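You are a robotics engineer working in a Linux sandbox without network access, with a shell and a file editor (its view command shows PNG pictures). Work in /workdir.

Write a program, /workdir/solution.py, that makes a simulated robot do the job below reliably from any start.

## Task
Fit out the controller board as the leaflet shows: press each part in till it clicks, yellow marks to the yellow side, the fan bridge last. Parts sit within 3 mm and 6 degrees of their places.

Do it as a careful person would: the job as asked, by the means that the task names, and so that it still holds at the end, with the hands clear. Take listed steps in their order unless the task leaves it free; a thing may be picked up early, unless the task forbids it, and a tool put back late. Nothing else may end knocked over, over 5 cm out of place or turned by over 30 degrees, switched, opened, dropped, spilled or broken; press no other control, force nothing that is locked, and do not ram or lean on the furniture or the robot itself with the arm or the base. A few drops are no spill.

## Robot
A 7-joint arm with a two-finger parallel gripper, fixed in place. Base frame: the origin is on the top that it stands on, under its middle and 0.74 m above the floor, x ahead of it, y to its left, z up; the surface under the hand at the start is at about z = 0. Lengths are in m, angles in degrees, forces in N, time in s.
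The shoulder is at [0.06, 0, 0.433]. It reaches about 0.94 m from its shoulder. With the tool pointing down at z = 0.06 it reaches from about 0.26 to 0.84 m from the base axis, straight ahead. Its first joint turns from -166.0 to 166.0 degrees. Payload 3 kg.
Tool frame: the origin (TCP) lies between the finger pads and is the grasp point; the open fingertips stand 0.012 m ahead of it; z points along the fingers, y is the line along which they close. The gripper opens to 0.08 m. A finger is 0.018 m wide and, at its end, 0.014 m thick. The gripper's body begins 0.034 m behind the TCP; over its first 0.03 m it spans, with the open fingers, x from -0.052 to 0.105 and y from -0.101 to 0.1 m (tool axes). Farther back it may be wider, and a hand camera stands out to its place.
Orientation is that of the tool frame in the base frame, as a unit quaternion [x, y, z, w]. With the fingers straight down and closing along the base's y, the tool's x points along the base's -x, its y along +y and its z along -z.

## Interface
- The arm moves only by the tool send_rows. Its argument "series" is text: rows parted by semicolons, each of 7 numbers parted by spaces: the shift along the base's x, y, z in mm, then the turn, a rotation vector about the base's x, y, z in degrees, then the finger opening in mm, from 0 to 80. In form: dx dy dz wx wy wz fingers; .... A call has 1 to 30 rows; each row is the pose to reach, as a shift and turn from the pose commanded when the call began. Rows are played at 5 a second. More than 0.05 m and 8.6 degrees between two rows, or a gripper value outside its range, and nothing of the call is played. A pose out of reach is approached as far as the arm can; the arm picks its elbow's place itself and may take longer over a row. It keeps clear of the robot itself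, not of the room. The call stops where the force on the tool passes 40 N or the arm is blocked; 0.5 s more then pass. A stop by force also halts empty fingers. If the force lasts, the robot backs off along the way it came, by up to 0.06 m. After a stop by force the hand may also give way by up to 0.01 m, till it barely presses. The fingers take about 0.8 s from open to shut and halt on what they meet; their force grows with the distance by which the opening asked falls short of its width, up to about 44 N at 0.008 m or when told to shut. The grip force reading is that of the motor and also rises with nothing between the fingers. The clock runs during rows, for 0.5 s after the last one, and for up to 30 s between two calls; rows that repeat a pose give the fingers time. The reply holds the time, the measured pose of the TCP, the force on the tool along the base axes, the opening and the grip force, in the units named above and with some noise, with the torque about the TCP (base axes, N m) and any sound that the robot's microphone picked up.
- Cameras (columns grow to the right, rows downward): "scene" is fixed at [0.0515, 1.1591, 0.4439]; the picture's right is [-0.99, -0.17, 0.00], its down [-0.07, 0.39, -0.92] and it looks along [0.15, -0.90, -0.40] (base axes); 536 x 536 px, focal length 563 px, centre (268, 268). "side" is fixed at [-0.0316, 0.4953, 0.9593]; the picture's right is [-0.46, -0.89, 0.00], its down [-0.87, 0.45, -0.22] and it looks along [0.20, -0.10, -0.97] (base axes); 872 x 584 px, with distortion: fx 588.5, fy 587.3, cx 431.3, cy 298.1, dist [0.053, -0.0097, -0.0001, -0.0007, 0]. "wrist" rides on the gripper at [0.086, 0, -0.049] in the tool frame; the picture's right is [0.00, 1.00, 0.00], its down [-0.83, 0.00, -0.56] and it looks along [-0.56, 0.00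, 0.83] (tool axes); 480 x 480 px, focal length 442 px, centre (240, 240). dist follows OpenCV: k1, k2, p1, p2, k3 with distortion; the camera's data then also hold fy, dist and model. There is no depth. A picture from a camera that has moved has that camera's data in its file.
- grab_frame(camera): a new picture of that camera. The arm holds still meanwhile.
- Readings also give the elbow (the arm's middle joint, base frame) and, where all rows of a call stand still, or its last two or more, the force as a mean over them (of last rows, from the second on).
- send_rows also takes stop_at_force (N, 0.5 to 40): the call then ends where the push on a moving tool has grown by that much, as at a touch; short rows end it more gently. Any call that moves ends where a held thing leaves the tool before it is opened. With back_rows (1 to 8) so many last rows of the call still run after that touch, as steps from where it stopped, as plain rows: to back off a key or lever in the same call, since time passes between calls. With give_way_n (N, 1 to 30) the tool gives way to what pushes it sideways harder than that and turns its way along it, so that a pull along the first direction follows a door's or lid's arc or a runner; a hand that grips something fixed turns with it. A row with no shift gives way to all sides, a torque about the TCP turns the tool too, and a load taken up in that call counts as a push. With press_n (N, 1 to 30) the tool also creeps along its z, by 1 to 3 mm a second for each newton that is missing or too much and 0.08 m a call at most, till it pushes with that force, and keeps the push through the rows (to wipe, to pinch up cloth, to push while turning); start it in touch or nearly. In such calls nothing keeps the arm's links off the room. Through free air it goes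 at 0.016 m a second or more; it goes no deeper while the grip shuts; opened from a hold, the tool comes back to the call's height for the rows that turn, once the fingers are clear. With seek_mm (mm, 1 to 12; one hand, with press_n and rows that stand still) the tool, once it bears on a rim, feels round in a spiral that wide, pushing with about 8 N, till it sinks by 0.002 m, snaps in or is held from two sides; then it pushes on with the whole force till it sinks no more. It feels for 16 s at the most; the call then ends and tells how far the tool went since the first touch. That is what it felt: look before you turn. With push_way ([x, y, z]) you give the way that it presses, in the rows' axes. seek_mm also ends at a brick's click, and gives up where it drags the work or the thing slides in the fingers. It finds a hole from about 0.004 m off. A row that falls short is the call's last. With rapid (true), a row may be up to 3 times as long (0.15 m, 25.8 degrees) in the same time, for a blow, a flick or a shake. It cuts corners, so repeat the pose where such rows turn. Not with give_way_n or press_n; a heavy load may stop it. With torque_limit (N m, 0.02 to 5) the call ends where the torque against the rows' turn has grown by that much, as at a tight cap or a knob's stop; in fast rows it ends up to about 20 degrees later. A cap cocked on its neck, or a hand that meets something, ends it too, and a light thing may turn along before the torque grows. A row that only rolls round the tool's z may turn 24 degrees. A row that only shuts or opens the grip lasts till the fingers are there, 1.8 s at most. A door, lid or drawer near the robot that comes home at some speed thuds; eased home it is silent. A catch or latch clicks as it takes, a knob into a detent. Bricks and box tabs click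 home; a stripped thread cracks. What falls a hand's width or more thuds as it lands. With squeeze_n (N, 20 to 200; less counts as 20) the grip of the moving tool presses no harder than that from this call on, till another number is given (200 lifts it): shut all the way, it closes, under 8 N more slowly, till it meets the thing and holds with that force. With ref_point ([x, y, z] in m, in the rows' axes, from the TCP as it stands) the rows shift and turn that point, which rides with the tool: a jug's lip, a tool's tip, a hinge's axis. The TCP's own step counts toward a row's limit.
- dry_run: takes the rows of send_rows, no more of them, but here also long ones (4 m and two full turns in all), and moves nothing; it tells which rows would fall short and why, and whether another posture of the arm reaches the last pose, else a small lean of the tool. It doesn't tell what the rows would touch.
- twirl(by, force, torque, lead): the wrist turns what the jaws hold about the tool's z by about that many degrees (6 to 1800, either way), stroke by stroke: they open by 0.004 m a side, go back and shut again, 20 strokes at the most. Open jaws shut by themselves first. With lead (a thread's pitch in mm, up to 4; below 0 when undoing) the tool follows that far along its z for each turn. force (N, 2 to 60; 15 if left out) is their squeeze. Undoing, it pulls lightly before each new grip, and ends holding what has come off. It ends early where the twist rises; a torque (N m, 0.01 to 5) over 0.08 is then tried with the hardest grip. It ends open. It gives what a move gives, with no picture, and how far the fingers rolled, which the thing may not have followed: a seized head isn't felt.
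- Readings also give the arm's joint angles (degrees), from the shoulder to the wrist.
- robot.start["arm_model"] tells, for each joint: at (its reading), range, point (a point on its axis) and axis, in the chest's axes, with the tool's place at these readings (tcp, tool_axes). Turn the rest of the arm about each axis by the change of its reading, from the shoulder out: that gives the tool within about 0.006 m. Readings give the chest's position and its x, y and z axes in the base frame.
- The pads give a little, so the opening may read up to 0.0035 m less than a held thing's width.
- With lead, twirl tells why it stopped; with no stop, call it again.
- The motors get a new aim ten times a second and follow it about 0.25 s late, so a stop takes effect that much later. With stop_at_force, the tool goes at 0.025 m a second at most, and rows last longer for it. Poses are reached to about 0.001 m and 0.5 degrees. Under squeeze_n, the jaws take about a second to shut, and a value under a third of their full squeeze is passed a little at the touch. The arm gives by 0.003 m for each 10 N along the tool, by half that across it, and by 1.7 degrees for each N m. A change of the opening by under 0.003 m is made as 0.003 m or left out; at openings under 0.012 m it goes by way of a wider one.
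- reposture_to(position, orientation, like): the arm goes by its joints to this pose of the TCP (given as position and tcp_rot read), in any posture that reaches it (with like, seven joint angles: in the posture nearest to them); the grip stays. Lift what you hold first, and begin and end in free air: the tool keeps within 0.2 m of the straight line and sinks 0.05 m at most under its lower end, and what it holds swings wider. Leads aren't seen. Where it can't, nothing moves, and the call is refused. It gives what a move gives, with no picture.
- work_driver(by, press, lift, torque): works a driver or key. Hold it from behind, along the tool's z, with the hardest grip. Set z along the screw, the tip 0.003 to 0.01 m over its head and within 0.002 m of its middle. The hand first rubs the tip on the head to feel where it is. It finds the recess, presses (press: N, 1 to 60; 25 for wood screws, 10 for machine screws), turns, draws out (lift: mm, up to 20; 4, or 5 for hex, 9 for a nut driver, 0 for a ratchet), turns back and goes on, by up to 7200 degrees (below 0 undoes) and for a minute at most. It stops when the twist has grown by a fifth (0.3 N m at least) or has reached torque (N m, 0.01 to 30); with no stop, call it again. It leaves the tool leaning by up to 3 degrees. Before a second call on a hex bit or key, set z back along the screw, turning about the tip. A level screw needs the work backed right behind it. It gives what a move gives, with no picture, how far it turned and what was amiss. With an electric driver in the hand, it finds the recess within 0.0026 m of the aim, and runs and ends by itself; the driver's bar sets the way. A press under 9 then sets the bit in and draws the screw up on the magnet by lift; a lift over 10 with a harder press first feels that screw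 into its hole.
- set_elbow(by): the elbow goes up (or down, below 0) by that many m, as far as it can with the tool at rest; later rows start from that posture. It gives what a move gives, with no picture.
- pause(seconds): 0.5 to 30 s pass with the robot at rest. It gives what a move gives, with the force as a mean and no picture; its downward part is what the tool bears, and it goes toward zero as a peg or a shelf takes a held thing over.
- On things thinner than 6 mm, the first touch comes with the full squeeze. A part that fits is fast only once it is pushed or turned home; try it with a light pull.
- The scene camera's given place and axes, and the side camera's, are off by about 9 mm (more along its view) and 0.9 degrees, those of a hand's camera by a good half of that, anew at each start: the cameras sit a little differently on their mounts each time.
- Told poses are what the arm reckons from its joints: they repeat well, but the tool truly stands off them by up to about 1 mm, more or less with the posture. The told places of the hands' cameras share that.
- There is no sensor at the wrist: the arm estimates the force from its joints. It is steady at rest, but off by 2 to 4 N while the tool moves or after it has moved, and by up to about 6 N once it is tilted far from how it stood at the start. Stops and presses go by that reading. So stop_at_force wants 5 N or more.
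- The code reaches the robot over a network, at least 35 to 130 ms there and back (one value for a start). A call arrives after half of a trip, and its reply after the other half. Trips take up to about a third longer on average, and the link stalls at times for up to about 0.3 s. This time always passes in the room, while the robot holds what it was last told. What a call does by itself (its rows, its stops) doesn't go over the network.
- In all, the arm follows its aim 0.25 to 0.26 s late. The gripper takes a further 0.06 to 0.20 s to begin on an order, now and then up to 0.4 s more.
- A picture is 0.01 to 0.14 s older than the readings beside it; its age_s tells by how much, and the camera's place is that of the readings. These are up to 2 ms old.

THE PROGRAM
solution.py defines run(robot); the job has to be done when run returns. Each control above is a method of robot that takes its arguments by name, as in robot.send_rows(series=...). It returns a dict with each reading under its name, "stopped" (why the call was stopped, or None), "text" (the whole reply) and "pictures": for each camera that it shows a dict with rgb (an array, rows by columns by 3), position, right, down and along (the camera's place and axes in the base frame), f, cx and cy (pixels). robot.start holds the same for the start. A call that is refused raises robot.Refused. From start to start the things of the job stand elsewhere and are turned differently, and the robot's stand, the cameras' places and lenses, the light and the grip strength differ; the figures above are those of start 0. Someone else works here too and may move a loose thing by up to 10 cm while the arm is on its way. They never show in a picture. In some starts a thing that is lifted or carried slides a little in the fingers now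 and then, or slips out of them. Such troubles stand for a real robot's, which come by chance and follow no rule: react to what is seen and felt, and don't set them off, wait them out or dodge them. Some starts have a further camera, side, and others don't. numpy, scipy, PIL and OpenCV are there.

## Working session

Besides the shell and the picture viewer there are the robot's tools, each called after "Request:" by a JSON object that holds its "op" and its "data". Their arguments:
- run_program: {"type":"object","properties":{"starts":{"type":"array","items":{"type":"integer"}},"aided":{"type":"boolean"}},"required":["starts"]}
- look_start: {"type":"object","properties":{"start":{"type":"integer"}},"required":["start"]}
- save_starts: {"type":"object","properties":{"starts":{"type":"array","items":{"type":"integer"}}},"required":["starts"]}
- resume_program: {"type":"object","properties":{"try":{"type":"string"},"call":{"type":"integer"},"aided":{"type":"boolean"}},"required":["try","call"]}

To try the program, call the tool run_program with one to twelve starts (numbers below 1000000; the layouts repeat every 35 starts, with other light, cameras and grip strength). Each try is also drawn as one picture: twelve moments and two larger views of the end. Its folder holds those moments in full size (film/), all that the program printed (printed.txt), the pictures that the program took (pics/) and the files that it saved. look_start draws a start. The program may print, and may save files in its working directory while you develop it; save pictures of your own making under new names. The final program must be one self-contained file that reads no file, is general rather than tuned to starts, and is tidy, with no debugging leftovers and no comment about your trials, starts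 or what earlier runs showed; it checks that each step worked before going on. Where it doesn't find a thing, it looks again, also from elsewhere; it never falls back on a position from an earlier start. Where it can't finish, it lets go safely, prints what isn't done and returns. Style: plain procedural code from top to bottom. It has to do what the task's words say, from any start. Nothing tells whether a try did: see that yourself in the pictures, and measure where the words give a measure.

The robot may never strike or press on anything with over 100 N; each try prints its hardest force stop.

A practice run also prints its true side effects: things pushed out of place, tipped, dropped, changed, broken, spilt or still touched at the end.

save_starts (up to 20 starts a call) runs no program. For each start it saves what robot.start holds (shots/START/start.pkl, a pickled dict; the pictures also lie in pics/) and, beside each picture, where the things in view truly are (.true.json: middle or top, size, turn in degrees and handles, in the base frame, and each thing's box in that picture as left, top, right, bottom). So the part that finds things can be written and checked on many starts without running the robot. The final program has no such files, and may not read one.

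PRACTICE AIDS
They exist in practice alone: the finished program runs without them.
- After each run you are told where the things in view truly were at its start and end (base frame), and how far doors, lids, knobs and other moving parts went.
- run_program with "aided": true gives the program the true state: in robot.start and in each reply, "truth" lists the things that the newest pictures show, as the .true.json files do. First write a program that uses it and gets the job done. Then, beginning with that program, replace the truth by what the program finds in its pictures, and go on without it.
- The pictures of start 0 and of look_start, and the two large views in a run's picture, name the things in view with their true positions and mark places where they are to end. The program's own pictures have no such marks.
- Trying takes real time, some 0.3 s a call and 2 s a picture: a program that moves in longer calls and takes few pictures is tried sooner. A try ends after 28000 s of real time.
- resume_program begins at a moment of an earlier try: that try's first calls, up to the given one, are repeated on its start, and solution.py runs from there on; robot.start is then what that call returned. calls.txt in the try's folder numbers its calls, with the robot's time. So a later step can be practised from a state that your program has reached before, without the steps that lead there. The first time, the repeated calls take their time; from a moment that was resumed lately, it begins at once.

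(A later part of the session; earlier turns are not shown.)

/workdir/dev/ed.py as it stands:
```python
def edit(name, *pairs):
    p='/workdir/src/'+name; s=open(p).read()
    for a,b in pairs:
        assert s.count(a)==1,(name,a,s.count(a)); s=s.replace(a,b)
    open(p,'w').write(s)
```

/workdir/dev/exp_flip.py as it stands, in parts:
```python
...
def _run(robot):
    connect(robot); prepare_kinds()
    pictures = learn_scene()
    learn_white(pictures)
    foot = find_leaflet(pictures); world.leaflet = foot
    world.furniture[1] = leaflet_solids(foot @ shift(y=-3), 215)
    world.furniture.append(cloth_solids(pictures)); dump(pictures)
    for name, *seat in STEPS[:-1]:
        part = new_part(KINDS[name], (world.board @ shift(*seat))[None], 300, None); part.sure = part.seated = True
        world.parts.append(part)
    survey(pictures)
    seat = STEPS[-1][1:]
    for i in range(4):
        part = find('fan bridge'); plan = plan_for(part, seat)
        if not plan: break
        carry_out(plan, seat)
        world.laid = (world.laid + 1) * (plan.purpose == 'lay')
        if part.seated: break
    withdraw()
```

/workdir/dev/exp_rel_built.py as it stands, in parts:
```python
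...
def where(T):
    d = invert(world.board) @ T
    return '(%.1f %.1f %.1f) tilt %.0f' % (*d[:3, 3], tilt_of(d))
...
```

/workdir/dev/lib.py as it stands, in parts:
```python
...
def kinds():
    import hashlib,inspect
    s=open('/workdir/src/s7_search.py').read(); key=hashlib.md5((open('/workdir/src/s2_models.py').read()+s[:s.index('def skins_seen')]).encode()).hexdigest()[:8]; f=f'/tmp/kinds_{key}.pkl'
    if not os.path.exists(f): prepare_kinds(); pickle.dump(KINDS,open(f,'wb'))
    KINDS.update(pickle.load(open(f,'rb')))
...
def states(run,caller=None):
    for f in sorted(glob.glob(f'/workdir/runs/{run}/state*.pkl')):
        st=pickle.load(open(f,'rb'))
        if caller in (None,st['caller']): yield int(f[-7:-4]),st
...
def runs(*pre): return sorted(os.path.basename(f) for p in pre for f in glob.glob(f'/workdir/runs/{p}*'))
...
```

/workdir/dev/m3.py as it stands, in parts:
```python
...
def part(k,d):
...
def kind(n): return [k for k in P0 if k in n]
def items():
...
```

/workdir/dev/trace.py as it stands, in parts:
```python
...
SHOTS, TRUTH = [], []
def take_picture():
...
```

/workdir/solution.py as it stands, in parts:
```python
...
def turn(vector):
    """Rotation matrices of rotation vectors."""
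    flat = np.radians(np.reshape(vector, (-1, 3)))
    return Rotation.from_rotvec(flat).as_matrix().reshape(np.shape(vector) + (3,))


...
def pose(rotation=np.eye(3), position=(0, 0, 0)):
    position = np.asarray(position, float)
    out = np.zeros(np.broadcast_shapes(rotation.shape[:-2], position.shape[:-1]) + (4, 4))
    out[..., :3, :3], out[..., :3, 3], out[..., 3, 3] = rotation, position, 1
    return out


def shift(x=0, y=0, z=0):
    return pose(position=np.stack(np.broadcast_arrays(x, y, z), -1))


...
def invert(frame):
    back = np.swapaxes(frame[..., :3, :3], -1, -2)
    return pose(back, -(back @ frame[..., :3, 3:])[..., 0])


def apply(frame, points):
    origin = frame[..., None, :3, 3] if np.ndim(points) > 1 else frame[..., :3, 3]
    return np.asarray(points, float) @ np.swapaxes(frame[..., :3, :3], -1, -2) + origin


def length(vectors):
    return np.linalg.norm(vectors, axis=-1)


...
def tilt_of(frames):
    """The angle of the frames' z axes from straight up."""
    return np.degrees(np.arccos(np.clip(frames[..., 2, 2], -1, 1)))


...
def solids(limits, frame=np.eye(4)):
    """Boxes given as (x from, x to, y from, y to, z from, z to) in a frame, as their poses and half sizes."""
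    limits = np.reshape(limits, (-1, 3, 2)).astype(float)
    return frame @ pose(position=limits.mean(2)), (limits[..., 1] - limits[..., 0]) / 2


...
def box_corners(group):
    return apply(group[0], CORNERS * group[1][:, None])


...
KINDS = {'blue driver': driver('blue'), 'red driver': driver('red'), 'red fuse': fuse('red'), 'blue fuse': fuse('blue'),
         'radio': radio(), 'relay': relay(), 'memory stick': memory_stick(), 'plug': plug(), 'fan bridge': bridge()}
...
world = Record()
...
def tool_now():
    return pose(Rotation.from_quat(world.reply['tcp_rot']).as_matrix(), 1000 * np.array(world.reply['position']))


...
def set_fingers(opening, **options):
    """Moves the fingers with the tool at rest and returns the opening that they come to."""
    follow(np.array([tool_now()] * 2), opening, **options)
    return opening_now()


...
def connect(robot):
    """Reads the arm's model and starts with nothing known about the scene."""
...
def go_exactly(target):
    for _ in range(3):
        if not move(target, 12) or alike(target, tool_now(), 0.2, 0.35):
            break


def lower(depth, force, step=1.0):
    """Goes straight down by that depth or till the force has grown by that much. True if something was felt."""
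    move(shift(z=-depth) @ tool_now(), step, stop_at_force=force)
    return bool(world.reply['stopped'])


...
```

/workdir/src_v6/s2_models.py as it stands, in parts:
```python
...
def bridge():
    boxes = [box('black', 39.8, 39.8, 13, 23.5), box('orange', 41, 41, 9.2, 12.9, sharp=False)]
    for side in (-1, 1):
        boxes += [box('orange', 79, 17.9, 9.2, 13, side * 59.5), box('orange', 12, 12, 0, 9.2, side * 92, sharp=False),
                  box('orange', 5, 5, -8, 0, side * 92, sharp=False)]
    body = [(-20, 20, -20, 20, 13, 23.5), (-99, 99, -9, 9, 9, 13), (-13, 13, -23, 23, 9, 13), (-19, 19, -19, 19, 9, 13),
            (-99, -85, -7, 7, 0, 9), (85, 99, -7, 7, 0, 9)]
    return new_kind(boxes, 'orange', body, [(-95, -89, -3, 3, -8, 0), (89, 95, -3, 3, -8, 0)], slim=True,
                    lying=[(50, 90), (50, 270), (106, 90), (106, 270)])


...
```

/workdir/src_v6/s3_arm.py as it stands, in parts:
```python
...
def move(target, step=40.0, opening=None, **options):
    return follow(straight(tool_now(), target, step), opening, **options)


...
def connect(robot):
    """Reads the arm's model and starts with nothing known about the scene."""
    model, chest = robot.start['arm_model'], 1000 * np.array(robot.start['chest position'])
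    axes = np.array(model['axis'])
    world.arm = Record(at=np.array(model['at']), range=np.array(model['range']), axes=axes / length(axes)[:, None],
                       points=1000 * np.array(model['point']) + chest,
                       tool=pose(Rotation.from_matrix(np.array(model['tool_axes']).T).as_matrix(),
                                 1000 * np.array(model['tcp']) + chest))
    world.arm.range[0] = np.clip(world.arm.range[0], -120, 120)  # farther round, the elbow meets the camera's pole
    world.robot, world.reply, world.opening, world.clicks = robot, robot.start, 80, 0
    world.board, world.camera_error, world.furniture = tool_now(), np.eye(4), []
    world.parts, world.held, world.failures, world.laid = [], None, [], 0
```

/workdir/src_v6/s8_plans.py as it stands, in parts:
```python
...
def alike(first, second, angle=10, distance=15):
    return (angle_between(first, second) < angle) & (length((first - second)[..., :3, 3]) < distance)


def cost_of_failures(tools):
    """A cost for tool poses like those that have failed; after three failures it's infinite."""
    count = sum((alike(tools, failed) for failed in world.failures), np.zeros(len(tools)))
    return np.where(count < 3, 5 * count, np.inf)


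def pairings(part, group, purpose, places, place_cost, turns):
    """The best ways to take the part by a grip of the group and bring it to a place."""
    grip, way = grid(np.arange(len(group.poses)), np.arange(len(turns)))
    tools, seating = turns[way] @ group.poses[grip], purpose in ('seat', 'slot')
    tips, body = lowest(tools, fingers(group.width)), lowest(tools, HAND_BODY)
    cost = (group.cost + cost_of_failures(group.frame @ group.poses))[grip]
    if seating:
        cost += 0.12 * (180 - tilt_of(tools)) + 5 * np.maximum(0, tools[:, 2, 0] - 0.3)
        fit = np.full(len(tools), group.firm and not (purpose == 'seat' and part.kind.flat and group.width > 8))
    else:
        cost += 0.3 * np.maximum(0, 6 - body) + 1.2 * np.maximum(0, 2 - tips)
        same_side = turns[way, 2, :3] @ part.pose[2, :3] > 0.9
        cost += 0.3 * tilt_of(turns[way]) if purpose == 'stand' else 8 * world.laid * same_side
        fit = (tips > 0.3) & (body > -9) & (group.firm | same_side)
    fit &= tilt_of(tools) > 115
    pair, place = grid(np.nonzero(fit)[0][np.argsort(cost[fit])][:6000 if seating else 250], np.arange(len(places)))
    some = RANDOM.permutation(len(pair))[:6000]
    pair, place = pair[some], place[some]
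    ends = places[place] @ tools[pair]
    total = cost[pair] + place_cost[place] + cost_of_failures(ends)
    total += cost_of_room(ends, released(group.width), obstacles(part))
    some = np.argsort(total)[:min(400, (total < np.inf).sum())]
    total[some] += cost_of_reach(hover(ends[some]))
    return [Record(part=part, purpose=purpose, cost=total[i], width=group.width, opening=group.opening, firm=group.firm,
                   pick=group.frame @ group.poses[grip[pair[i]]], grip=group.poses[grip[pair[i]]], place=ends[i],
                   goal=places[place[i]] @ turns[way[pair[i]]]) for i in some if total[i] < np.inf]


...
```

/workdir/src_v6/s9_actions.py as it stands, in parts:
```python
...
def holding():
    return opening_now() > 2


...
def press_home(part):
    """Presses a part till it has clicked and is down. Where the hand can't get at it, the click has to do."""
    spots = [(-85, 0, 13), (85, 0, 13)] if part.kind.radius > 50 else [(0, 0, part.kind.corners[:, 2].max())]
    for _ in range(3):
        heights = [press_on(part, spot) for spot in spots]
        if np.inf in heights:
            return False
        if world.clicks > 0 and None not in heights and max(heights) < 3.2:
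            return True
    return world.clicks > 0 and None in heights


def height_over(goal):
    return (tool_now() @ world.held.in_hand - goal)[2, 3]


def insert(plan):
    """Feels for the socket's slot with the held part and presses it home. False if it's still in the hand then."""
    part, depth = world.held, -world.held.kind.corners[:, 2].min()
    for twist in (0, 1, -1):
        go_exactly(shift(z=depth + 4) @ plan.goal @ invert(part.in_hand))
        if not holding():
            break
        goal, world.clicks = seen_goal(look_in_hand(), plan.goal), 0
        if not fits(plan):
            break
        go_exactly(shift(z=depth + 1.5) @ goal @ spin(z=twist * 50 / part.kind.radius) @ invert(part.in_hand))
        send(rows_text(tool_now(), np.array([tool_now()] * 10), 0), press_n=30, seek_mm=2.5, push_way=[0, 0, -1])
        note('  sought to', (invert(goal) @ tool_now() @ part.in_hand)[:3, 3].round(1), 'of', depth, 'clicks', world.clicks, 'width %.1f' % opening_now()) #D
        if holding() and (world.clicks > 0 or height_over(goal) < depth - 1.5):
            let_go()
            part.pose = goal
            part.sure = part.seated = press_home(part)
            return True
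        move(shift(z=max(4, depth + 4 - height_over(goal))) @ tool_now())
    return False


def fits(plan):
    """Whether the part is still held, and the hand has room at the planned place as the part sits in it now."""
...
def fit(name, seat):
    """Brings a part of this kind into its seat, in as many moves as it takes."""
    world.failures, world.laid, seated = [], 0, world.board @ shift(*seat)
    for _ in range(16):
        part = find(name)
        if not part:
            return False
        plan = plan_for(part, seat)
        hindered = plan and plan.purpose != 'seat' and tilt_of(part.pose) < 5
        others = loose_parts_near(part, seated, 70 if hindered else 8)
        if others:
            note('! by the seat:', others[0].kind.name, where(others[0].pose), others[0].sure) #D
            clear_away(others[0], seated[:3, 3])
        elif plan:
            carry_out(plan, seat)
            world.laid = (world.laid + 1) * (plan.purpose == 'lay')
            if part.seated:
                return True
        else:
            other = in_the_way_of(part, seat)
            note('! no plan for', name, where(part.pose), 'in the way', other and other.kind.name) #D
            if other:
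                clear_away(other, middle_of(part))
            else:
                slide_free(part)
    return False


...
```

```bash
cd /workdir; cat dev/lib.py dev/t13.py; cat dev/build.sh; ls runs/044* runs/043* runs/042*; cat runs/042*/log.txt | head -40
```

```text
import glob,pickle,re,sys,time,os
for _f in sorted(glob.glob('/workdir/src/s*.py')): exec(compile(open(_f).read(),_f,'exec'))
from io_ import load,dataset
def note(*a): print(*a)
def keep(*a): pass
TRACKED=[0,0]
_rp=read_picture
def read_picture(shot,opening,position=None):
    axes=np.array([shot['right'],shot['down'],shot['along']]).T; keep_=world.reply
    if position is None: position=(pose(axes,1000*np.array(shot['position']))@invert(CAMERA))[:3,3]/1000
    world.reply=dict(position=position,tcp_rot=[0,1,0,0],gripper_width=opening/1000); p=_rp(shot); world.reply=keep_; return p
def where(T): d=invert(world.board)@T; return '(%.1f %.1f %.1f) tilt %.0f'%(*d[:3,3],tilt_of(d))
import vis0
np.set_printoptions(precision=2,suppress=True,linewidth=200)
def truth(layout):
    blk=open('/workdir/all.txt').read().split('--- ')[1+layout%35].split('\n')[1:]; out=[]
    for l in blk:
        m=re.match(r'\s*(.*?) (\[.*?\]) (\[.*?\]) (\S+) (\S+) (\[.*?\])',l)
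        if m: out.append(Record(name=m[1],p=1000*np.array(eval(m[2])),yaw=float(m[4]),tilt=float(m[5]),kind=([k for k in KINDS if all(w in m[1] for w in k.split())]+[None])[0]))
    return out
def setup(n):
    connect(Record(start=pickle.load(open(f'/workdir/shots/{n%35}/start.pkl','rb'))))
def survey_set(run):
    n=int(run.split('start')[1]); setup(n); s=pickle.load(open(f'/workdir/runs/{run}/scene.pkl','rb'))
    world.camera_error,world.board=s['error'],s['board']; P=[read_picture(v,80) for v in load(run)]
    world.furniture=[board_solids()]
    return [p for p in P if any(abs(p.told-t)[:3,:3].max()<0.003 and abs(p.told-t).max()<7 for t in s['told'])],truth(n),P
def bgr(p,g=0.7): return (255*(np.clip(p.image,0,255)[...,::-1]/255.)**g).astype(np.uint8).copy()
def draw(im,p,model,T,col=(255,0,255),sc=1,o=(0,0)):
    for q in visible_edges(model,p,seen_from(p,T))[1]: cv2.circle(im,tuple(np.round(((q-o+0.5)*sc-0.5)*16).astype(int)),10,col,-1,cv2.LINE_AA,4)
def crop(p,model,T,mm=24,size=200,pt=None,edges=True):
    c=apply(seen_from(p,T),(model.low.min(0)+model.high.max(0))/2 if pt is None else pt); half=mm*p.focal/max(c[2],30); o=project(p,c)-half; sc=size/2/half
    im=cv2.warpAffine(bgr(p),np.float32([[sc,0,(0.5-o[0])*sc-0.5],[0,sc,(0.5-o[1])*sc-0.5]]),(size,size),flags=cv2.INTER_CUBIC)
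    if edges: draw(im,p,model,T,sc=sc,o=o)
    return im
def text(im,s,y=12): cv2.putText(im,s,(2,y),0,0.42,(0,0,0),3); cv2.putText(im,s,(2,y),0,0.42,(255,255,255),1); return im
R14=sorted(os.path.basename(f) for f in glob.glob('/workdir/runs/014_*'))
def kinds():
    import hashlib,inspect
    s=open('/workdir/src/s7_search.py').read(); key=hashlib.md5((open('/workdir/src/s2_models.py').read()+s[:s.index('def skins_seen')]).encode()).hexdigest()[:8]; f=f'/tmp/kinds_{key}.pkl'
    if not os.path.exists(f): prepare_kinds(); pickle.dump(KINDS,open(f,'wb'))
    KINDS.update(pickle.load(open(f,'rb')))
def kind_of(name): return KINDS[[k for k in KINDS if all(w in name for w in k.split())][0]]

def restore(run,i):
    """State at picture i of a run; gives (picture, the part in question)."""
    import json
    setup(int(run.split('start')[1])); st=pickle.load(open(f'/workdir/runs/{run}/state{i:03d}.pkl','rb'))
    parts=st.pop('parts'); vars(world).update(st); world.parts=[Record(**{**p,'kind':KINDS[p['kind']]}) for p in parts]
    world.held=([p for p in world.parts if p.held]+[None])[0]
    return picture_of(run,i),([p for p in world.parts if p.this]+[world.held])[0]
def picture_of(run,i):
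    import json
    st=pickle.load(open(f'/workdir/runs/{run}/state{i:03d}.pkl','rb'))
    f=sorted(glob.glob(f'/workdir/runs/{run}/pics/*_wrist.png'),key=lambda f:int(os.path.basename(f).split('_')[0]))[1+i]
    d=json.load(open(f[:-4]+'.json')); d['rgb']=cv2.imread(f)[...,::-1].copy()
    assert length(1000*np.array(d['position'])-st['told'][:3,3])<7
    return read_picture(d,1000*st['reply']['gripper_width'],st['reply']['position'] if int(run[:3])>23 else None)
def sheet(ims,c=7):
    ims=list(ims); c=min(c,len(ims)); ims+=[ims[0]*0]*(-len(ims)%c)
    cv2.imwrite('/workdir/pics/a.png',np.vstack([np.hstack(ims[i:i+c]) for i in range(0,len(ims),c)]))
def states(run,caller=None):
    for f in sorted(glob.glob(f'/workdir/runs/{run}/state*.pkl')):
        st=pickle.load(open(f,'rb'))
        if caller in (None,st['caller']): yield int(f[-7:-4]),st
def true_of(kind,point):
    c=[t for t in world.truth if all(w in t['name'] for w in kind.name.split())]
    return min(c,key=lambda t:length(1000*np.array(t['centre'])-point)) if c else None
def runs(*pre): return sorted(os.path.basename(f) for p in pre for f in glob.glob(f'/workdir/runs/{p}*'))
def short(kind): return ''.join(w[0] for w in kind.name.split())+kind.name.split()[-1][1]
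from lib import *
kinds()
def describe(plan):
    B = invert(world.board); a, b = B @ plan.pick, B @ plan.place
    st = lambda T: (180 - tilt_of(T)) * np.sign(T[2, 0] + 1e-9)
    return '%s%s w%.0f o%.0f c%.1f pick %+.0f place %+.0f at %s' % (plan.purpose,'' if plan.firm else ' SKEW', plan.width, plan.opening, plan.cost, st(a), st(b), where(plan.goal))
run,i,names=sys.argv[1],int(sys.argv[2]),sys.argv[3:]; restore(run,i); world.held=None; world.failures=[]
print('leaflet',(invert(world.board)@world.leaflet)[:2,3],turn_vector(invert(world.board)@world.leaflet), 'cloth',len(world.furniture[2][0]))
for part in list(world.parts):
    if (part.kind.name in names or not names and part.merit>100) and not part.seated:
        t=time.time(); seat=[s[1:] for s in STEPS if s[0]==part.kind.name][0]
        if not part.sure: settle(part)
        pl=plan_for(part,seat); print(part.kind.name,where(part.pose),'->',pl and describe(pl),'%.1fs'%(time.time()-t))
        if not pl:
            o=in_the_way_of(part,seat); print('   in the way',o and o.kind.name)
            if o: pl=plan_for(o,None,part); print('   ',pl and describe(pl),'%.1fs'%(time.time()-t))
#!/bin/bash
cd /workdir
if [ "$1" = final ]; then cat src/s*.py | grep -v '#D$' > solution.py; else cat src/s*.py dev/trace.py > solution.py; fi
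python -m py_compile solution.py && wc -l solution.py
runs/042_start306:
calls.txt
film
film.png
log.txt
pics
printed.txt
scene.pkl
solution.py
state000.pkl
state001.pkl
state002.pkl
state003.pkl
state004.pkl
state005.pkl
state006.pkl
state007.pkl
state008.pkl
state009.pkl
state010.pkl
state011.pkl
state012.pkl
state013.pkl
state014.pkl
state015.pkl
state016.pkl
state017.pkl
state018.pkl
state019.pkl
state020.pkl
state021.pkl
state022.pkl
state023.pkl
state024.pkl
state025.pkl
state026.pkl
state027.pkl
state028.pkl
state029.pkl
state030.pkl
state031.pkl
state032.pkl
state033.pkl
state034.pkl
state035.pkl
state036.pkl
state037.pkl
state038.pkl
state039.pkl
state040.pkl
state041.pkl
state042.pkl
state043.pkl
state044.pkl
state045.pkl
state046.pkl
state047.pkl
state048.pkl
state049.pkl
state050.pkl
state051.pkl
state052.pkl
state053.pkl
state054.pkl
state055.pkl
state056.pkl
state057.pkl
state058.pkl
state059.pkl
state060.pkl
state061.pkl
state062.pkl
state063.pkl
state064.pkl
state065.pkl
state066.pkl
state067.pkl
state068.pkl
state069.pkl
state070.pkl
state071.pkl
state072.pkl
state073.pkl
state074.pkl
state075.pkl
state076.pkl
state077.pkl
state078.pkl
state079.pkl
state080.pkl
state081.pkl
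state082.pkl
state083.pkl
state084.pkl
state085.pkl
state086.pkl
state087.pkl
state088.pkl
state089.pkl
state090.pkl
state091.pkl
state092.pkl
state093.pkl
state094.pkl
state095.pkl
state096.pkl
state097.pkl
state098.pkl
state099.pkl
state100.pkl
state101.pkl
state102.pkl
state103.pkl
state104.pkl
tile000.jpg
tile001.jpg
tile002.jpg
tile003.jpg
tile004.jpg
tile005.jpg
tile006.jpg
tile007.jpg
tile008.jpg
tile009.jpg
tile010.jpg
tile011.jpg
tile012.jpg
tile013.jpg
tile014.jpg
tile015.jpg
tile016.jpg
tile017.jpg
tile018.jpg
tile019.jpg
tile020.jpg
tile021.jpg
tile022.jpg
tile023.jpg
tile024.jpg
tile025.jpg
tile026.jpg
tile027.jpg
tile028.jpg
tile029.jpg
tile030.jpg
tile031.jpg
tile032.jpg
tile033.jpg
tile034.jpg
tile035.jpg
tile036.jpg
tile037.jpg
tile038.jpg
tile039.jpg
tile040.jpg
tile041.jpg
tile042.jpg
tile043.jpg
tile044.jpg
tile045.jpg
tile046.jpg
tile047.jpg
tile048.jpg
tile049.jpg
tile050.jpg
tile051.jpg
tile052.jpg
tile053.jpg
tile054.jpg
tile055.jpg
tile056.jpg
tile057.jpg
tile058.jpg
tile059.jpg
tile060.jpg
tile061.jpg
tile062.jpg
tile063.jpg
tile064.jpg
tile065.jpg
tile066.jpg
tile067.jpg
tile068.jpg
tile069.jpg
tile070.jpg
tile071.jpg
tile072.jpg
tile073.jpg
tile074.jpg
tile075.jpg
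tile076.jpg
tile077.jpg
tile078.jpg
tile079.jpg
tile080.jpg
tile081.jpg
tile082.jpg
tile083.jpg
tile084.jpg
tile085.jpg
tile086.jpg
tile087.jpg
tile088.jpg
tile089.jpg
tile090.jpg
tile091.jpg
tile092.jpg
tile093.jpg
tile094.jpg
tile095.jpg
tile096.jpg
tile097.jpg
tile098.jpg
tile099.jpg
tile100.jpg
tile101.jpg
tile102.jpg
tile103.jpg
tile104.jpg
tile105.jpg
tile106.jpg
tile107.jpg
tile108.jpg
tile109.jpg
tile110.jpg

runs/043_start306:
calls.txt
film
film.png
log.txt
pics
printed.txt
solution.py
state000.pkl

runs/044_start306:
calls.txt
film
film.png
log.txt
pics
printed.txt
scene.pkl
solution.py
state000.pkl
state001.pkl
state002.pkl
state003.pkl
state004.pkl
state005.pkl
state006.pkl
state007.pkl
state008.pkl
state009.pkl
state010.pkl
state011.pkl
state012.pkl
state013.pkl
state014.pkl
state015.pkl
state016.pkl
state017.pkl
state018.pkl
state019.pkl
state020.pkl
state021.pkl
state022.pkl
state023.pkl
state024.pkl
tile000.jpg
tile001.jpg
tile002.jpg
tile003.jpg
tile004.jpg
tile005.jpg
tile006.jpg
tile007.jpg
  holder q 0.08 
  rough fan bridge (-174.6 128.8 15.3) tilt 0 3431 
  rough plug (266.6 35.5 15.2) tilt 90 473 
  rough plug (250.0 -52.0 16.3) tilt 90 463 
  rough blue driver (-344.8 -0.4 10.5) tilt 90 311 
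  rough red fuse (-130.7 11.6 14.0) tilt 87 308 
  rough blue fuse (-173.6 39.4 13.6) tilt 90 292 
  rough blue driver (-283.4 68.2 20.1) tilt 97 258 
  rough red driver (-274.9 -87.9 21.3) tilt 89 252 
  rough blue driver (-169.8 -20.1 20.0) tilt 104 220 
  rough blue fuse (-524.6 33.2 8.4) tilt 43 193 
  rough memory stick (263.6 -26.2 21.6) tilt 5 157 
  rough blue driver (-501.7 31.3 2.1) tilt 0 121 
  rough relay (212.0 74.7 18.8) tilt 90 612 
  rough radio (186.7 -34.4 17.7) tilt 8 449 
  rough relay (-421.8 223.4 11.3) tilt 24 100 
  seen blue driver (-344.6 -0.9 7.6) tilt 94 merit 308.0 0.37  [p11 t0]
plan blue driver stand w14 o24 c15.3 pick -16 place +64 at (-174.0 -87.2 19.4) tilt 14 t=75 [p11 t2]
  check moved [ 0.2 -1.1  0.5] 1.0 [275. 391. 390. 235. 215.] [0.22 0.31 0.31 0.25 0.26] [p12 t2]
  grip 13.1 of 14.0 room 2.4 off [-0.4 -0.4  0.3] 
  in hand [ 0.  -0.6  0.1] [0.2 0.2 0. ] q 0.32 [p13 t3]
   > in row 9: the force on the tool changed by as much as was asked  [0. 3. 2.] 
    lower 11.0 z 42.00 True 
  seen blue driver (-173.7 -89.3 17.7) tilt 0 merit 292.0 0.37  [p15 t4]
plan blue driver seat w11 o21 c4.4 pick -0 place +0 at (-60.0 32.0 34.6) tilt 0 t=119 [p15 t6]
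  check moved [-0.2 -0.5 -0.4] 2.0 [395. 455. 366. 323. 316.] [0.29 0.35 0.28 0.27 0.26] [p16 t6]
  grip 10.7 of 10.6 room 12.3 off [-0.3 -0.2 -0.1] 
  in hand [-0.1  0.2 -0.1] [-0.1 -0.   0. ] q 0.18 [p17 t7]
  board [-0.1  0.6  0.1] [-0.   0.1  0.1] q 0.29 
   > in row 10: it sank and bears again, or is held from two sides the tool went since the first touch: [-0.0002, -0.0008, -0.0052] | heard: snap [-2. -1.  1.] 
  sought to [-0.6  0.5 -1.4] of 6.0 clicks 1 width 10.7 
   > in row 8: the force on the tool changed by as much as was asked  [-0. -1.  1.] 
    lower 13.0 z 63.70 True 
  touch at 0.6 
   > in row 10: the force on the tool changed by as much as was asked  [-0. -1.  2.] 
    lower 22.0 z 63.30 True 
  pressed to 0.2 clicks 1 
  seen blue driver (-284.4 68.4 20.4) tilt 103 merit 208.0 0.4  [p19 t9]
plan blue driver lay w20 o30 c14.7 pick +2 place +2 at (-210.0 -81.1 20.7) tilt 103 t=168 [p19 t11]
  check moved [-0.5 -0.4 -0.4] 0.0 [373. 373. 226. 263. 223.] [0.41 0.41 0.34 0.31 0.34] [p20 t11]
```

```bash
cd /workdir; cat > dev/exp_win.py <<'E'

def bridge_now():
    take_picture(); t = [t for t in TRUTH if 'bridge' in t['name']][0]
    return 1000 * np.array(t['centre']), t['tilt']
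def _run(robot):
    connect(robot); world.opening = 0
    c, tilt = bridge_now(); home = tool_now(); axis = home[:3, 1]
    def rolled(a): return shift(z=6) @ pose(turn(a * axis), c) @ pose(position=-c) @ home
    go_exactly(rolled(3)); sign = np.sign(bridge_now()[1] - tilt)
    for a in ANGLES:
        go_exactly(rolled(sign * a)); held = bridge_now()[1]
        lower(11, 6, 0.7); touched = bridge_now()[1]
        set_fingers(45); world.reply = robot.pause(seconds=1); c, tilt = bridge_now()
        print('turn', a, 'held', held, 'touched', touched, 'released', tilt, c, 'z %.1f' % tool_now()[2, 3])
        if abs(tilt - 107) > 3: break
        go_exactly(pose(position=c - c0) @ home0 if 'c0' in dir() else shift(z=0.5) @ home)
        if 'c0' not in dir(): c0, home0 = c, tool_now()
        set_fingers(0); home = tool_now(); c, tilt = bridge_now(); print('   regrip', tilt)
E
(cat src/s*.py dev/trace.py dev/exp_win.py; echo "ANGLES=[3,2,3,4,5,7,9]") > solution.py
```

```text
(no output)
```

Request:
{"op": "resume_program", "data": {"try": "041_start306", "call": 854, "aided": true}}

```text
start 306: the program ran to its end; ended at 1459 s after 82 calls; force stops 0; side effects: none; picture: runs/051_start306/film.png
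truly, at the start (base frame, m): blue stepper driver middle [0.712, 0.347, 0.019], turned -48.0 degrees; blue stepper driver middle [0.706, 0.442, 0.008], turned 85.0 degrees; blue stepper driver middle [0.577, 0.331, 0.019], turned 85.0 degrees; red stepper driver middle [0.595, 0.454, 0.019], turned -69.0 degrees; red blade fuse middle [0.57, 0.28, 0.015], turned 57.0 degrees; blue blade fuse middle [0.615, 0.295, 0.015], turned -140.0 degrees; grey relay middle [0.367, 0.002, 0.02], turned -156.0 degrees; silver radio module middle [0.311, 0.09, 0.02], turned -78.0 degrees; green terminal plug middle [0.303, -0.012, 0.019], turned -172.0 degrees; green terminal plug middle [0.25, 0.057, 0.019], turned -66.0 degrees; purple memory stick middle [0.264, 0.03, 0.031], turned -135.0 degrees; orange fan bridge middle [0.683, 0.229, 0.016], turned -137.0 degrees; leaflet middle [0.623, -0.058, 0.133], turned -137.0 degrees; controller board middle [0.467, 0.198, 0.029], turned -135.0 degrees; controller kit board middle [0.474, 0.191, 0.011], turned -135.0 degrees
truly, at the end (base frame, m): blue stepper driver middle [0.504, 0.19, 0.04], turned -135.0 degrees; blue stepper driver middle [0.532, 0.218, 0.04], turned -135.0 degrees; blue stepper driver middle [0.476, 0.162, 0.04], turned -135.0 degrees; red stepper driver middle [0.447, 0.134, 0.04], turned -135.0 degrees; red blade fuse middle [0.511, 0.254, 0.038], turned -135.0 degrees; blue blade fuse middle [0.482, 0.224, 0.038], turned -135.0 degrees; grey relay middle [0.448, 0.193, 0.043], turned -135.0 degrees; silver radio module middle [0.412, 0.158, 0.037], turned -135.0 degrees; green terminal plug middle [0.452, 0.248, 0.039], turned -135.0 degrees; green terminal plug middle [0.483, 0.279, 0.039], turned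 -136.0 degrees; purple memory stick middle [0.397, 0.196, 0.044], turned -135.0 degrees; orange fan bridge middle [0.654, 0.335, 0.033], turned 41.0 degrees; blue cloth middle [0.798, 0.495, 0.023], its own corners [[0.761, 0.566, 0.001], [0.686, 0.482, 0.007], [0.877, 0.465, 0.001], [0.831, 0.55, 0.018]], 21% lying open; controller kit board middle [0.474, 0.191, 0.011], turned -135.0 degrees; controller board middle [0.467, 0.199, 0.029], turned -135.0 degrees; leaflet middle [0.623, -0.058, 0.133], turned -137.0 degrees
turn 3 held 108 touched 108 released 107 [657. 320.  36.] z 60.0
   regrip 107
turn 2 held 109 touched 109 released 107 [659. 320.  36.] z 60.2
   regrip 106
turn 3 held 110 touched 110 released 107 [661. 319.  36.] z 59.6
   regrip 107
turn 4 held 111 touched 111 released 107 [664. 320.  36.] z 59.7
   regrip 107
turn 5 held 112 touched 112 released 107 [666. 320.  36.] z 59.8
   regrip 107
turn 7 held 113 touched 113 released 163 [654. 335.  33.] z 59.7
```

```bash
cd /workdir; (cat src/s*.py dev/trace.py dev/exp_win.py; echo "ANGLES=[1,-1,-2,-2.5,-3,-4,-5,-7]") > solution.py
```

```text
(no output)
```

Request:
{"op": "resume_program", "data": {"try": "041_start306", "call": 854, "aided": true}}

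```text
start 306: the program ran to its end; ended at 1460 s after 83 calls; force stops 0; side effects: none; picture: runs/052_start306/film.png
truly, at the start (base frame, m): blue stepper driver middle [0.712, 0.347, 0.019], turned -48.0 degrees; blue stepper driver middle [0.706, 0.442, 0.008], turned 85.0 degrees; blue stepper driver middle [0.577, 0.331, 0.019], turned 85.0 degrees; red stepper driver middle [0.595, 0.454, 0.019], turned -69.0 degrees; red blade fuse middle [0.57, 0.28, 0.015], turned 57.0 degrees; blue blade fuse middle [0.615, 0.295, 0.015], turned -140.0 degrees; grey relay middle [0.367, 0.002, 0.02], turned -156.0 degrees; silver radio module middle [0.311, 0.09, 0.02], turned -78.0 degrees; green terminal plug middle [0.303, -0.012, 0.019], turned -172.0 degrees; green terminal plug middle [0.25, 0.057, 0.019], turned -66.0 degrees; purple memory stick middle [0.264, 0.03, 0.031], turned -135.0 degrees; orange fan bridge middle [0.683, 0.229, 0.016], turned -137.0 degrees; leaflet middle [0.623, -0.058, 0.133], turned -137.0 degrees; controller board middle [0.467, 0.198, 0.029], turned -135.0 degrees; controller kit board middle [0.474, 0.191, 0.011], turned -135.0 degrees
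truly, at the end (base frame, m): blue stepper driver middle [0.504, 0.19, 0.04], turned -135.0 degrees; blue stepper driver middle [0.532, 0.218, 0.04], turned -135.0 degrees; blue stepper driver middle [0.476, 0.162, 0.04], turned -135.0 degrees; red stepper driver middle [0.447, 0.134, 0.04], turned -135.0 degrees; red blade fuse middle [0.511, 0.254, 0.038], turned -135.0 degrees; blue blade fuse middle [0.482, 0.224, 0.038], turned -135.0 degrees; grey relay middle [0.448, 0.193, 0.043], turned -135.0 degrees; silver radio module middle [0.412, 0.158, 0.037], turned -135.0 degrees; green terminal plug middle [0.452, 0.248, 0.039], turned -135.0 degrees; green terminal plug middle [0.483, 0.279, 0.039], turned -136.0 degrees; purple memory stick middle [0.397, 0.196, 0.044], turned -135.0 degrees; orange fan bridge middle [0.643, 0.34, 0.035], turned 36.0 degrees; blue cloth middle [0.798, 0.495, 0.023], its own corners [[0.761, 0.566, 0.001], [0.686, 0.482, 0.007], [0.877, 0.465, 0.001], [0.831, 0.55, 0.018]], 21% lying open; controller kit board middle [0.474, 0.191, 0.011], turned -135.0 degrees; controller board middle [0.467, 0.199, 0.029], turned -135.0 degrees; leaflet middle [0.623, -0.058, 0.133], turned -137.0 degrees
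turn 1 held 106 touched 106 released 107 [657. 322.  36.] z 60.0
   regrip 107
turn -1 held 106 touched 106 released 107 [657. 322.  36.] z 60.0
   regrip 107
turn -2 held 105 touched 105 released 107 [658. 322.  36.] z 60.5
   regrip 107
turn -2.5 held 104 touched 104 released 107 [658. 325.  36.] z 60.1
   regrip 107
turn -3 held 104 touched 104 released 107 [658. 326.  36.] z 61.5
   regrip 107
turn -4 held 106 touched 115 released 154 [643. 340.  35.] z 56.5
```

```bash
cd /workdir; cp dev/final_v1.py solution.py; cat dev/exp_ins.py; cat runs/043_start306/printed.txt; head -3 runs/043_start306/calls.txt; tail -8 runs/043_start306/calls.txt; cd dev; export OMP_NUM_THREADS=1 OPENBLAS_NUM_THREADS=1; cat > t50.py <<'E'
from lib import *
kinds()
import collections
out=collections.defaultdict(list)
for run in runs('035_','036_','037_','038_','039_','040_','042_','044_'):
    for i,st in states(run,'look_in_hand'):
        p=[p for p in st['parts'] if p['held']][0]; k=KINDS[p['kind']]
        tool=pose(Rotation.from_quat(st['reply']['tcp_rot']).as_matrix(),1000*np.array(st['reply']['position']))
        at=(invert(st['board'])@tool@p['in_hand'])[:3,3]
        if abs(at[0])>100 or abs(at[1])>65: continue
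        reach=abs(box_corners(solids(k.pins))[...,:2]).max((0,1)); pad=apply(invert(p['in_hand']),(0,0,6))
        o=length(np.maximum(abs(pad[:2])-reach,0)); out[k.name].append(o)
        if o>2.5: print(run,i,k.name,pad.round(1),'over %.1f'%o,'tilt %.0f'%(180-tilt_of(tool)),'w %.0f'%(1000*st['reply']['gripper_width']))
for k,v in out.items(): print(k,len(v),np.percentile(v,[50,90,100]).round(1))
E
python t50.py
```

```text
def _run(robot):
    connect(robot)
    print(robot.start['text'][:900])
    p = take_picture()
    print([(t['name'][:12], t['centre'], t['yaw'], t['tilt'], t.get('foot_top_z')) for t in TRUTH if 'bridge' in t['name'] or 'controller b' in t['name']])
    for c in ('scene', 'side'):
        try: robot.grab_frame(camera=c)
        except Exception as e: print(e)
time_s: 1294.4
position: [0.5109, 0.1547, 0.0674]
tcp_rot: [0.38, 0.902, 0.101, -0.177]
ft_force: [0.2, -0.1, 1.4]
mean force: [1.46, -1.55, 16.94]
torque: [-0.12, -0.07, -0.04]
gripper_width: 0.0392
grip_force: 31.8
joint angles: [7.2, 37.4, 7.9, 127.8, 35.6, 29.7, 26.2]
elbow: [0.3129, 0.043, 0.6349]
joints allow a turn about the tool's z of: [110.0, -300.0]
the tool went since the first touch: [0.0094, -0.0093, -0.0142]
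chest position: [0.0, 0.0002, 0.433]
chest axes: [[1.0, 0.0, 0.0], [0.0, 1.0, 0.0], [0.0, 0.0, 1.0]]
stopped in row 10: it sank and bears again, or is held from two sides; the commanded pose is now the measured one
[('orange fan b', [0.496, 0.17, 0.056], 45.0, 39, [0.029, 0.083]), ('controller b', [0.467, 0.199, 0.029], -135.0, 0, [0.012, 0.046])]
1 14.0 s grab_frame
2 15.2 s send_rows
3 17.1 s reposture_to
794 1282.2 s grab_frame
795 1283.4 s send_rows
796 1284.2 s send_rows
797 1285.0 s send_rows
798 1294.4 s send_rows
799 1294.5 s grab_frame
800 1294.6 s grab_frame
801 1294.7 s grab_frame
035_start66 76 red fuse [-14.2   0.    9.2] over 6.9 tilt 15 w 4
035_start66 586 fan bridge [ 0.   6.  22.2] over 3.0 tilt 0 w 39
038_start81 113 fan bridge [  0.  -12.   20.5] over 9.0 tilt 6 w 39
038_start99 123 fan bridge [  0.  -14.3  19. ] over 11.3 tilt 42 w 39
040_start64 117 fan bridge [ 0.  13.5 19.5] over 10.5 tilt 42 w 39
044_start306 21 fan bridge [  0.  -15.5  18.8] over 12.5 tilt 48 w 39
blue driver 111 [0. 0. 0.]
red driver 37 [0. 0. 0.]
red fuse 37 [0.  0.  6.9]
blue fuse 36 [0. 0. 0.]
radio 36 [0. 0. 0.]
relay 35 [0. 0. 0.]
memory stick 35 [0.  0.  2.5]
plug 70 [0. 0. 0.]
fan bridge 42 [ 0.   2.7 12.5]
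```

```bash
cd /workdir; python - <<'E'
import sys; sys.path.insert(0,'dev')
from ed import edit
edit('s2_models.py',("(106, 90), (106, 270)","(108, 90), (108, 270)"))
edit('s3_arm.py',("world.failures, world.laid = [], None, [], 0","world.failures, world.laid = [], None, [], []"))
edit('s8_plans.py',
('''def cost_of_failures(tools):
    """A cost for tool poses like those that have failed; after three failures it's infinite."""
    count = sum((alike(tools, failed) for failed in world.failures), np.zeros(len(tools)))
    return np.where(count < 3, 5 * count, np.inf)
''','''def count_alike(poses, others):
    return sum((alike(poses, other) for other in others), np.zeros(len(poses)))


def cost_of_failures(tools):
    """A cost for tool poses like those that have failed; after three failures it's infinite."""
    count = count_alike(tools, world.failures)
    return np.where(count < 3, 5 * count, np.inf)


def overhang(kind, poses):
    """How far to the side of its pins each grip holds a part. A push there tends to fold it over between the pads."""
    pins = abs(box_corners(solids(kind.pins))).max((0, 1))
    return length(np.maximum(abs(apply(poses, (0, 0, 6))) - pins, 0)[:, :2])
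'''),
('''        cost += 0.12 * (180 - tilt_of(tools)) + 5 * np.maximum(0, tools[:, 2, 0] - 0.3)
''','''        cost += 0.12 * (180 - tilt_of(tools)) + 5 * np.maximum(0, tools[:, 2, 0] - 0.3)
        cost += 0.4 * overhang(part.kind, group.poses)[grip]
'''),
('''        cost += 0.3 * tilt_of(turns[way]) if purpose == 'stand' else 8 * world.laid * same_side
''','''        repeated = 8 * len(world.laid) * same_side + 5 * count_alike(group.poses, world.laid)[grip]
        cost += 0.3 * tilt_of(turns[way]) if purpose == 'stand' else repeated
'''))
edit('s9_actions.py',
("max(heights) < 3.2","max(heights) < 4"),
("world.failures, world.laid, seated = [], 0, ","world.failures, world.laid, seated = [], [], "),
("world.laid = (world.laid + 1) * (plan.purpose == 'lay')","world.laid = world.laid + [plan.grip] if plan.purpose == 'lay' else []"),
('''        if holding() and (world.clicks > 0 or height_over(goal) < depth - 1.5):
''','''        folded = length((tool_now() @ part.in_hand - goal)[:2, 3]) > 7
        if holding() and (world.clicks > 0 or height_over(goal) < depth - 1.5 and not folded):
'''),
('''        move(shift(z=max(4, depth + 4 - height_over(goal))) @ tool_now())
    return False
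''','''        move(shift(z=max(4, depth + 4 - height_over(goal))) @ tool_now())
        if folded:
            break
    return False
'''))
E
sed -i "s/world.laid = (world.laid + 1) \* (plan.purpose == 'lay')/world.laid = world.laid + [plan.grip] if plan.purpose == 'lay' else []/" dev/exp_flip.py
diff -r src_v6 src; grep -n "world.laid" -r src; sed -n 755,800p runs/041_start306/calls.txt | tr '\n' ';'
cd dev; export OMP_NUM_THREADS=1 OPENBLAS_NUM_THREADS=1
python t13.py 038_start81 112 'fan bridge'; python t13.py 040_start64 113 'fan bridge';  python t13.py 040_start64 116 'fan bridge'; python t13.py 040_start61 111 'fan bridge'
```

```text
diff -r src_v6/s2_models.py src/s2_models.py
105c105
<                     lying=[(50, 90), (50, 270), (106, 90), (106, 270)])
---
>                     lying=[(50, 90), (50, 270), (108, 90), (108, 270)])
diff -r src_v6/s3_arm.py src/s3_arm.py
218c218
<     world.parts, world.held, world.failures, world.laid = [], None, [], 0
---
>     world.parts, world.held, world.failures, world.laid = [], None, [], []
diff -r src_v6/s8_plans.py src/s8_plans.py
161a162,165
> def count_alike(poses, others):
>     return sum((alike(poses, other) for other in others), np.zeros(len(poses)))
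> 
> 
164c168
<     count = sum((alike(tools, failed) for failed in world.failures), np.zeros(len(tools)))
---
>     count = count_alike(tools, world.failures)
167a172,177
> def overhang(kind, poses):
>     """How far to the side of its pins each grip holds a part. A push there tends to fold it over between the pads."""
>     pins = abs(box_corners(solids(kind.pins))).max((0, 1))
>     return length(np.maximum(abs(apply(poses, (0, 0, 6))) - pins, 0)[:, :2])
> 
> 
175a186
>         cost += 0.4 * overhang(part.kind, group.poses)[grip]
180c191,192
<         cost += 0.3 * tilt_of(turns[way]) if purpose == 'stand' else 8 * world.laid * same_side
---
>         repeated = 8 * len(world.laid) * same_side + 5 * count_alike(group.poses, world.laid)[grip]
>         cost += 0.3 * tilt_of(turns[way]) if purpose == 'stand' else repeated
diff -r src_v6/s9_actions.py src/s9_actions.py
170c170
<         if world.clicks > 0 and None not in heights and max(heights) < 3.2:
---
>         if world.clicks > 0 and None not in heights and max(heights) < 4:
192c192,193
<         if holding() and (world.clicks > 0 or height_over(goal) < depth - 1.5):
---
>         folded = length((tool_now() @ part.in_hand - goal)[:2, 3]) > 7
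>         if holding() and (world.clicks > 0 or height_over(goal) < depth - 1.5 and not folded):
197a199,200
>         if folded:
>             break
259c262
<     world.failures, world.laid, seated = [], 0, world.board @ shift(*seat)
---
>     world.failures, world.laid, seated = [], [], world.board @ shift(*seat)
272c275
<             world.laid = (world.laid + 1) * (plan.purpose == 'lay')
---
>             world.laid = world.laid + [plan.grip] if plan.purpose == 'lay' else []
src/s9_actions.py:262:    world.failures, world.laid, seated = [], [], world.board @ shift(*seat)
src/s9_actions.py:275:            world.laid = world.laid + [plan.grip] if plan.purpose == 'lay' else []
src/s3_arm.py:218:    world.parts, world.held, world.failures, world.laid = [], None, [], []
src/s8_plans.py:191:        repeated = 8 * len(world.laid) * same_side + 5 * count_alike(group.poses, world.laid)[grip]
755 1213.7 s send_rows;756 1215.7 s send_rows;757 1217.4 s reposture_to;758 1217.5 s grab_frame;759 1219.5 s reposture_to;760 1219.5 s grab_frame;761 1226.7 s send_rows;762 1231.4 s reposture_to;763 1231.6 s grab_frame;764 1234.2 s send_rows;765 1234.9 s send_rows;766 1235.7 s send_rows;767 1236.4 s send_rows;768 1238.3 s send_rows;769 1240.7 s send_rows;770 1241.8 s reposture_to;771 1244.4 s reposture_to;772 1246.3 s send_rows;773 1248.0 s reposture_to;774 1248.1 s grab_frame;775 1250.2 s reposture_to;776 1250.2 s grab_frame;777 1254.0 s reposture_to;778 1254.1 s grab_frame;779 1260.5 s send_rows;780 1262.2 s reposture_to;781 1263.9 s reposture_to;782 1264.0 s grab_frame;783 1266.4 s send_rows;784 1267.2 s send_rows;785 1268.0 s send_rows;786 1268.7 s send_rows;787 1270.4 s send_rows;788 1272.7 s send_rows;789 1275.7 s reposture_to;790 1279.9 s reposture_to;791 1280.6 s send_rows;792 1281.4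 s send_rows;793 1282.2 s send_rows;794 1282.2 s grab_frame;795 1283.4 s send_rows;796 1284.2 s send_rows;797 1285.0 s send_rows;798 1294.4 s send_rows;799 1295.6 s send_rows;800 1297.2 s send_rows;leaflet [  0. 185.] [ 0.  -0.  -0.5] cloth 1
fan bridge (-185.7 88.6 25.7) tilt 58 -> seat w40 o50 c6.8 pick +43 place -15 at (0.0 32.0 46.0) tilt 0 2.8s
leaflet [-80.35 192.52] [-0.   0.  -7.5] cloth 1
leaflet [-80.35 192.52] [-0.   0.  -7.5] cloth 1
fan bridge (205.7 52.0 38.1) tilt 106 -> seat w40 o50 c17.2 pick +58 place -48 at (0.0 32.0 46.0) tilt 0 1.8s
leaflet [ 60.01 195.7 ] [-0.   0.  -2.5] cloth 1
fan bridge (-175.1 130.5 7.7) tilt 0 -> seat w40 o50 c3.1 pick -0 place +0 at (-0.0 32.0 46.0) tilt 0 3.1sTraceback (most recent call last):
  File "/workdir/dev/t13.py", line 13, in <module>
    pl=plan_for(part,seat); print(part.kind.name,where(part.pose),'->',pl and describe(pl),'%.1fs'%(time.time()-t))
  File "/workdir/src/s8_plans.py", line 236, in plan_for
    return (best_plan(part, picks(part), seat, away_from)
            ~~~~~~~~~^^^^^^^^^^^^^^^^^^^^^^^^^^^^^^^^^^^^
  File "/workdir/src/s8_plans.py", line 220, in best_plan
    for plan in sorted((plan for group in groups for plan in pairings(part, group, *goal)), key=lambda p: p.cost):
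                ~~~~~~^^^^^^^^^^^^^^^^^^^^^^^^^^^^^^^^^^^^^^^^^^^^^^^^^^^^^^^^^^^^^^^^^^^^^^^^^^^^^^^^^^^^^^^^^^^
  File "/workdir/src/s8_plans.py", line 220, in <genexpr>
    for plan in sorted((plan for group in groups for plan in pairings(part, group, *goal)), key=lambda p: p.cost):
                                                             ~~~~~~~~^^^^^^^^^^^^^^^^^^^^
  File "/workdir/src/s8_plans.py", line 191, in pairings
    repeated = 8 * len(world.laid) * same_side + 5 * count_alike(group.poses, world.laid)[grip]
                   ~~~^^^^^^^^^^^^
TypeError: object of type 'int' has no len()
```

```bash
cd /workdir; sed -i "s/vars(world).update(st); world.parts=/vars(world).update(st); world.laid=world.laid if isinstance(world.laid,list) else []; world.parts=/" dev/lib.py; sed -i 's/for i in range(4):\n        part/XX/' dev/exp_flip.py; cat src/s*.py dev/trace.py dev/exp_flip.py > solution.py; python -m py_compile solution.py
```

```text
(no output)
```

Request:
{"op": "resume_program", "data": {"try": "041_start306", "call": 778, "aided": true}}

```text
start 306: the program ran to its end; ended at 1453 s after 115 calls; force stops 0; side effects: none; picture: runs/053_start306/film.png
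truly, at the start (base frame, m): blue stepper driver middle [0.712, 0.347, 0.019], turned -48.0 degrees; blue stepper driver middle [0.706, 0.442, 0.008], turned 85.0 degrees; blue stepper driver middle [0.577, 0.331, 0.019], turned 85.0 degrees; red stepper driver middle [0.595, 0.454, 0.019], turned -69.0 degrees; red blade fuse middle [0.57, 0.28, 0.015], turned 57.0 degrees; blue blade fuse middle [0.615, 0.295, 0.015], turned -140.0 degrees; grey relay middle [0.367, 0.002, 0.02], turned -156.0 degrees; silver radio module middle [0.311, 0.09, 0.02], turned -78.0 degrees; green terminal plug middle [0.303, -0.012, 0.019], turned -172.0 degrees; green terminal plug middle [0.25, 0.057, 0.019], turned -66.0 degrees; purple memory stick middle [0.264, 0.03, 0.031], turned -135.0 degrees; orange fan bridge middle [0.683, 0.229, 0.016], turned -137.0 degrees; leaflet middle [0.623, -0.058, 0.133], turned -137.0 degrees; controller board middle [0.467, 0.198, 0.029], turned -135.0 degrees; controller kit board middle [0.474, 0.191, 0.011], turned -135.0 degrees
truly, at the end (base frame, m): blue stepper driver middle [0.504, 0.19, 0.04], turned -135.0 degrees; blue stepper driver middle [0.533, 0.218, 0.04], turned -135.0 degrees; blue stepper driver middle [0.476, 0.162, 0.04], turned -135.0 degrees; red stepper driver middle [0.448, 0.134, 0.04], turned -135.0 degrees; red blade fuse middle [0.512, 0.254, 0.038], turned -135.0 degrees; blue blade fuse middle [0.482, 0.224, 0.038], turned -135.0 degrees; grey relay middle [0.448, 0.193, 0.043], turned -135.0 degrees; silver radio module middle [0.412, 0.158, 0.037], turned -135.0 degrees; green terminal plug middle [0.452, 0.248, 0.038], turned -135.0 degrees; green terminal plug middle [0.483, 0.279, 0.038], turned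 -136.0 degrees; purple memory stick middle [0.397, 0.196, 0.044], turned -135.0 degrees; orange fan bridge middle [0.49, 0.176, 0.054], turned 45.0 degrees; controller board middle [0.467, 0.199, 0.029], turned -135.0 degrees; controller kit board middle [0.474, 0.191, 0.011], turned -135.0 degrees; leaflet middle [0.623, -0.058, 0.133], turned -137.0 degrees; blue cloth middle [0.798, 0.495, 0.023], its own corners [[0.761, 0.566, 0.001], [0.686, 0.482, 0.007], [0.877, 0.465, 0.001], [0.831, 0.55, 0.018]], 21% lying open
```

```bash
cd /workdir; cat runs/053_start306/log.txt | cut -c1-220
```

```text
  rough fan bridge (-124.0 101.7 21.9) tilt 33 2705 
  seen fan bridge (-124.6 101.3 23.5) tilt 43 merit 3127.0 0.31  [p12 t0]
  seen fan bridge (-124.7 101.4 23.1) tilt 43 merit 3086.0 0.32  [p13 t2]
plan fan bridge seat w40 o56 c9.3 pick +21 place +0 at (0.0 32.0 46.0) tilt 0 t=1313 [p13 t5]
  check moved [-0.2 -0.2 -0.1] 0.0 [3510. 3520. 2904. 2884. 2551.] [0.22 0.22 0.18 0.14 0.1 ] [p14 t5]
  grip 26.6 of 40.0 room 21.7 off [ 2.2 -0.3  8.4] 
! no grip [ 2.1 -0.5  8.4] [p14 t6]
  seen fan bridge (-130.1 99.2 23.4) tilt 56 merit 549.0 0.12  [p16 t6]
  seen fan bridge (-129.9 99.6 32.5) tilt 77 merit 1657.0 0.3  [p17 t8]
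plan fan bridge seat w40 o54 c19.6 pick -20 place +57 at (0.0 32.0 46.0) tilt 0 t=1347 [p17 t11]
  check moved [0.1 0.1 0.2] 0.0 [3482. 3468. 2977. 2753. 2698.] [0.29 0.29 0.25 0.23 0.25] [p18 t11]
  grip 0.0 of 40.0 room 33.4 off [0.  0.4 0.2] 
! no grip [0.  0.4 0.2] [p18 t12]
  seen fan bridge (-140.2 92.0 25.6) tilt 55 merit 3559.0 0.33  [p20 t12]
  seen fan bridge (-140.0 91.8 25.6) tilt 55 merit 3386.0 0.32  [p21 t14]
plan fan bridge seat w40 o50 c11.4 pick +16 place -42 at (0.0 32.0 46.0) tilt 0 t=1378 [p21 t17]
  check moved [-0.1  0.8 -0.3] 0.0 [1743. 1687. 1553. 1473. 1285.] [0.23 0.22 0.22 0.23 0.23] [p22 t17]
  grip 39.2 of 40.0 room 23.0 off [ 0.2  0.4 -0. ] 
  in hand [0.2 0.  0.2] [-0. -1.  0.] q 0.18 [p23 t18]
  board [ 0.1 -0.2 -0. ] [0.2 0.1 0. ] q 0.35 
   > in row 10: it sank and bears again, or is held from two sides the tool went since the first touch: [-0.0009, 0.0004, -0.0061] | heard: snap [ 0. -1. -1.] 
  sought to [-0.1  0.   0.4] of 8.0 clicks 1 width 39.2 
   T before release (0.1 32.1 46.4) tilt 0 grip [-0.   0.5 24.6] [(array([-0.1, 31. , 53.6]), 45.0, 0)] F [0.0, -1.2, -0.7] 
   T released [(array([-0.1, 31. , 53.6]), 45.0, 0)] F [0.2, -1.2, 1.5] 
   T away [(array([-0.1, 31. , 53.6]), 45.0, 0)] F [2.1, -0.6, -0.5] 
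   > in row 9: the force on the tool changed by as much as was asked  [-1.  0.  1.] 
    lower 15.0 z 72.50 True 
  touch at 1.0 
   > in row 10: the force on the tool changed by as much as was asked  [ 0. -0.  3.] 
    lower 24.0 z 72.60 True 
  pressed to 1.1 clicks 1 
   > in row 9: the force on the tool changed by as much as was asked  [-0.  1.  2.] 
    lower 15.0 z 72.80 True 
  touch at 1.5 
   > in row 10: the force on the tool changed by as much as was asked  [-2. -1.  6.] 
    lower 24.0 z 72.80 True 
  pressed to 1.5 clicks 1 
cpu 53 
```

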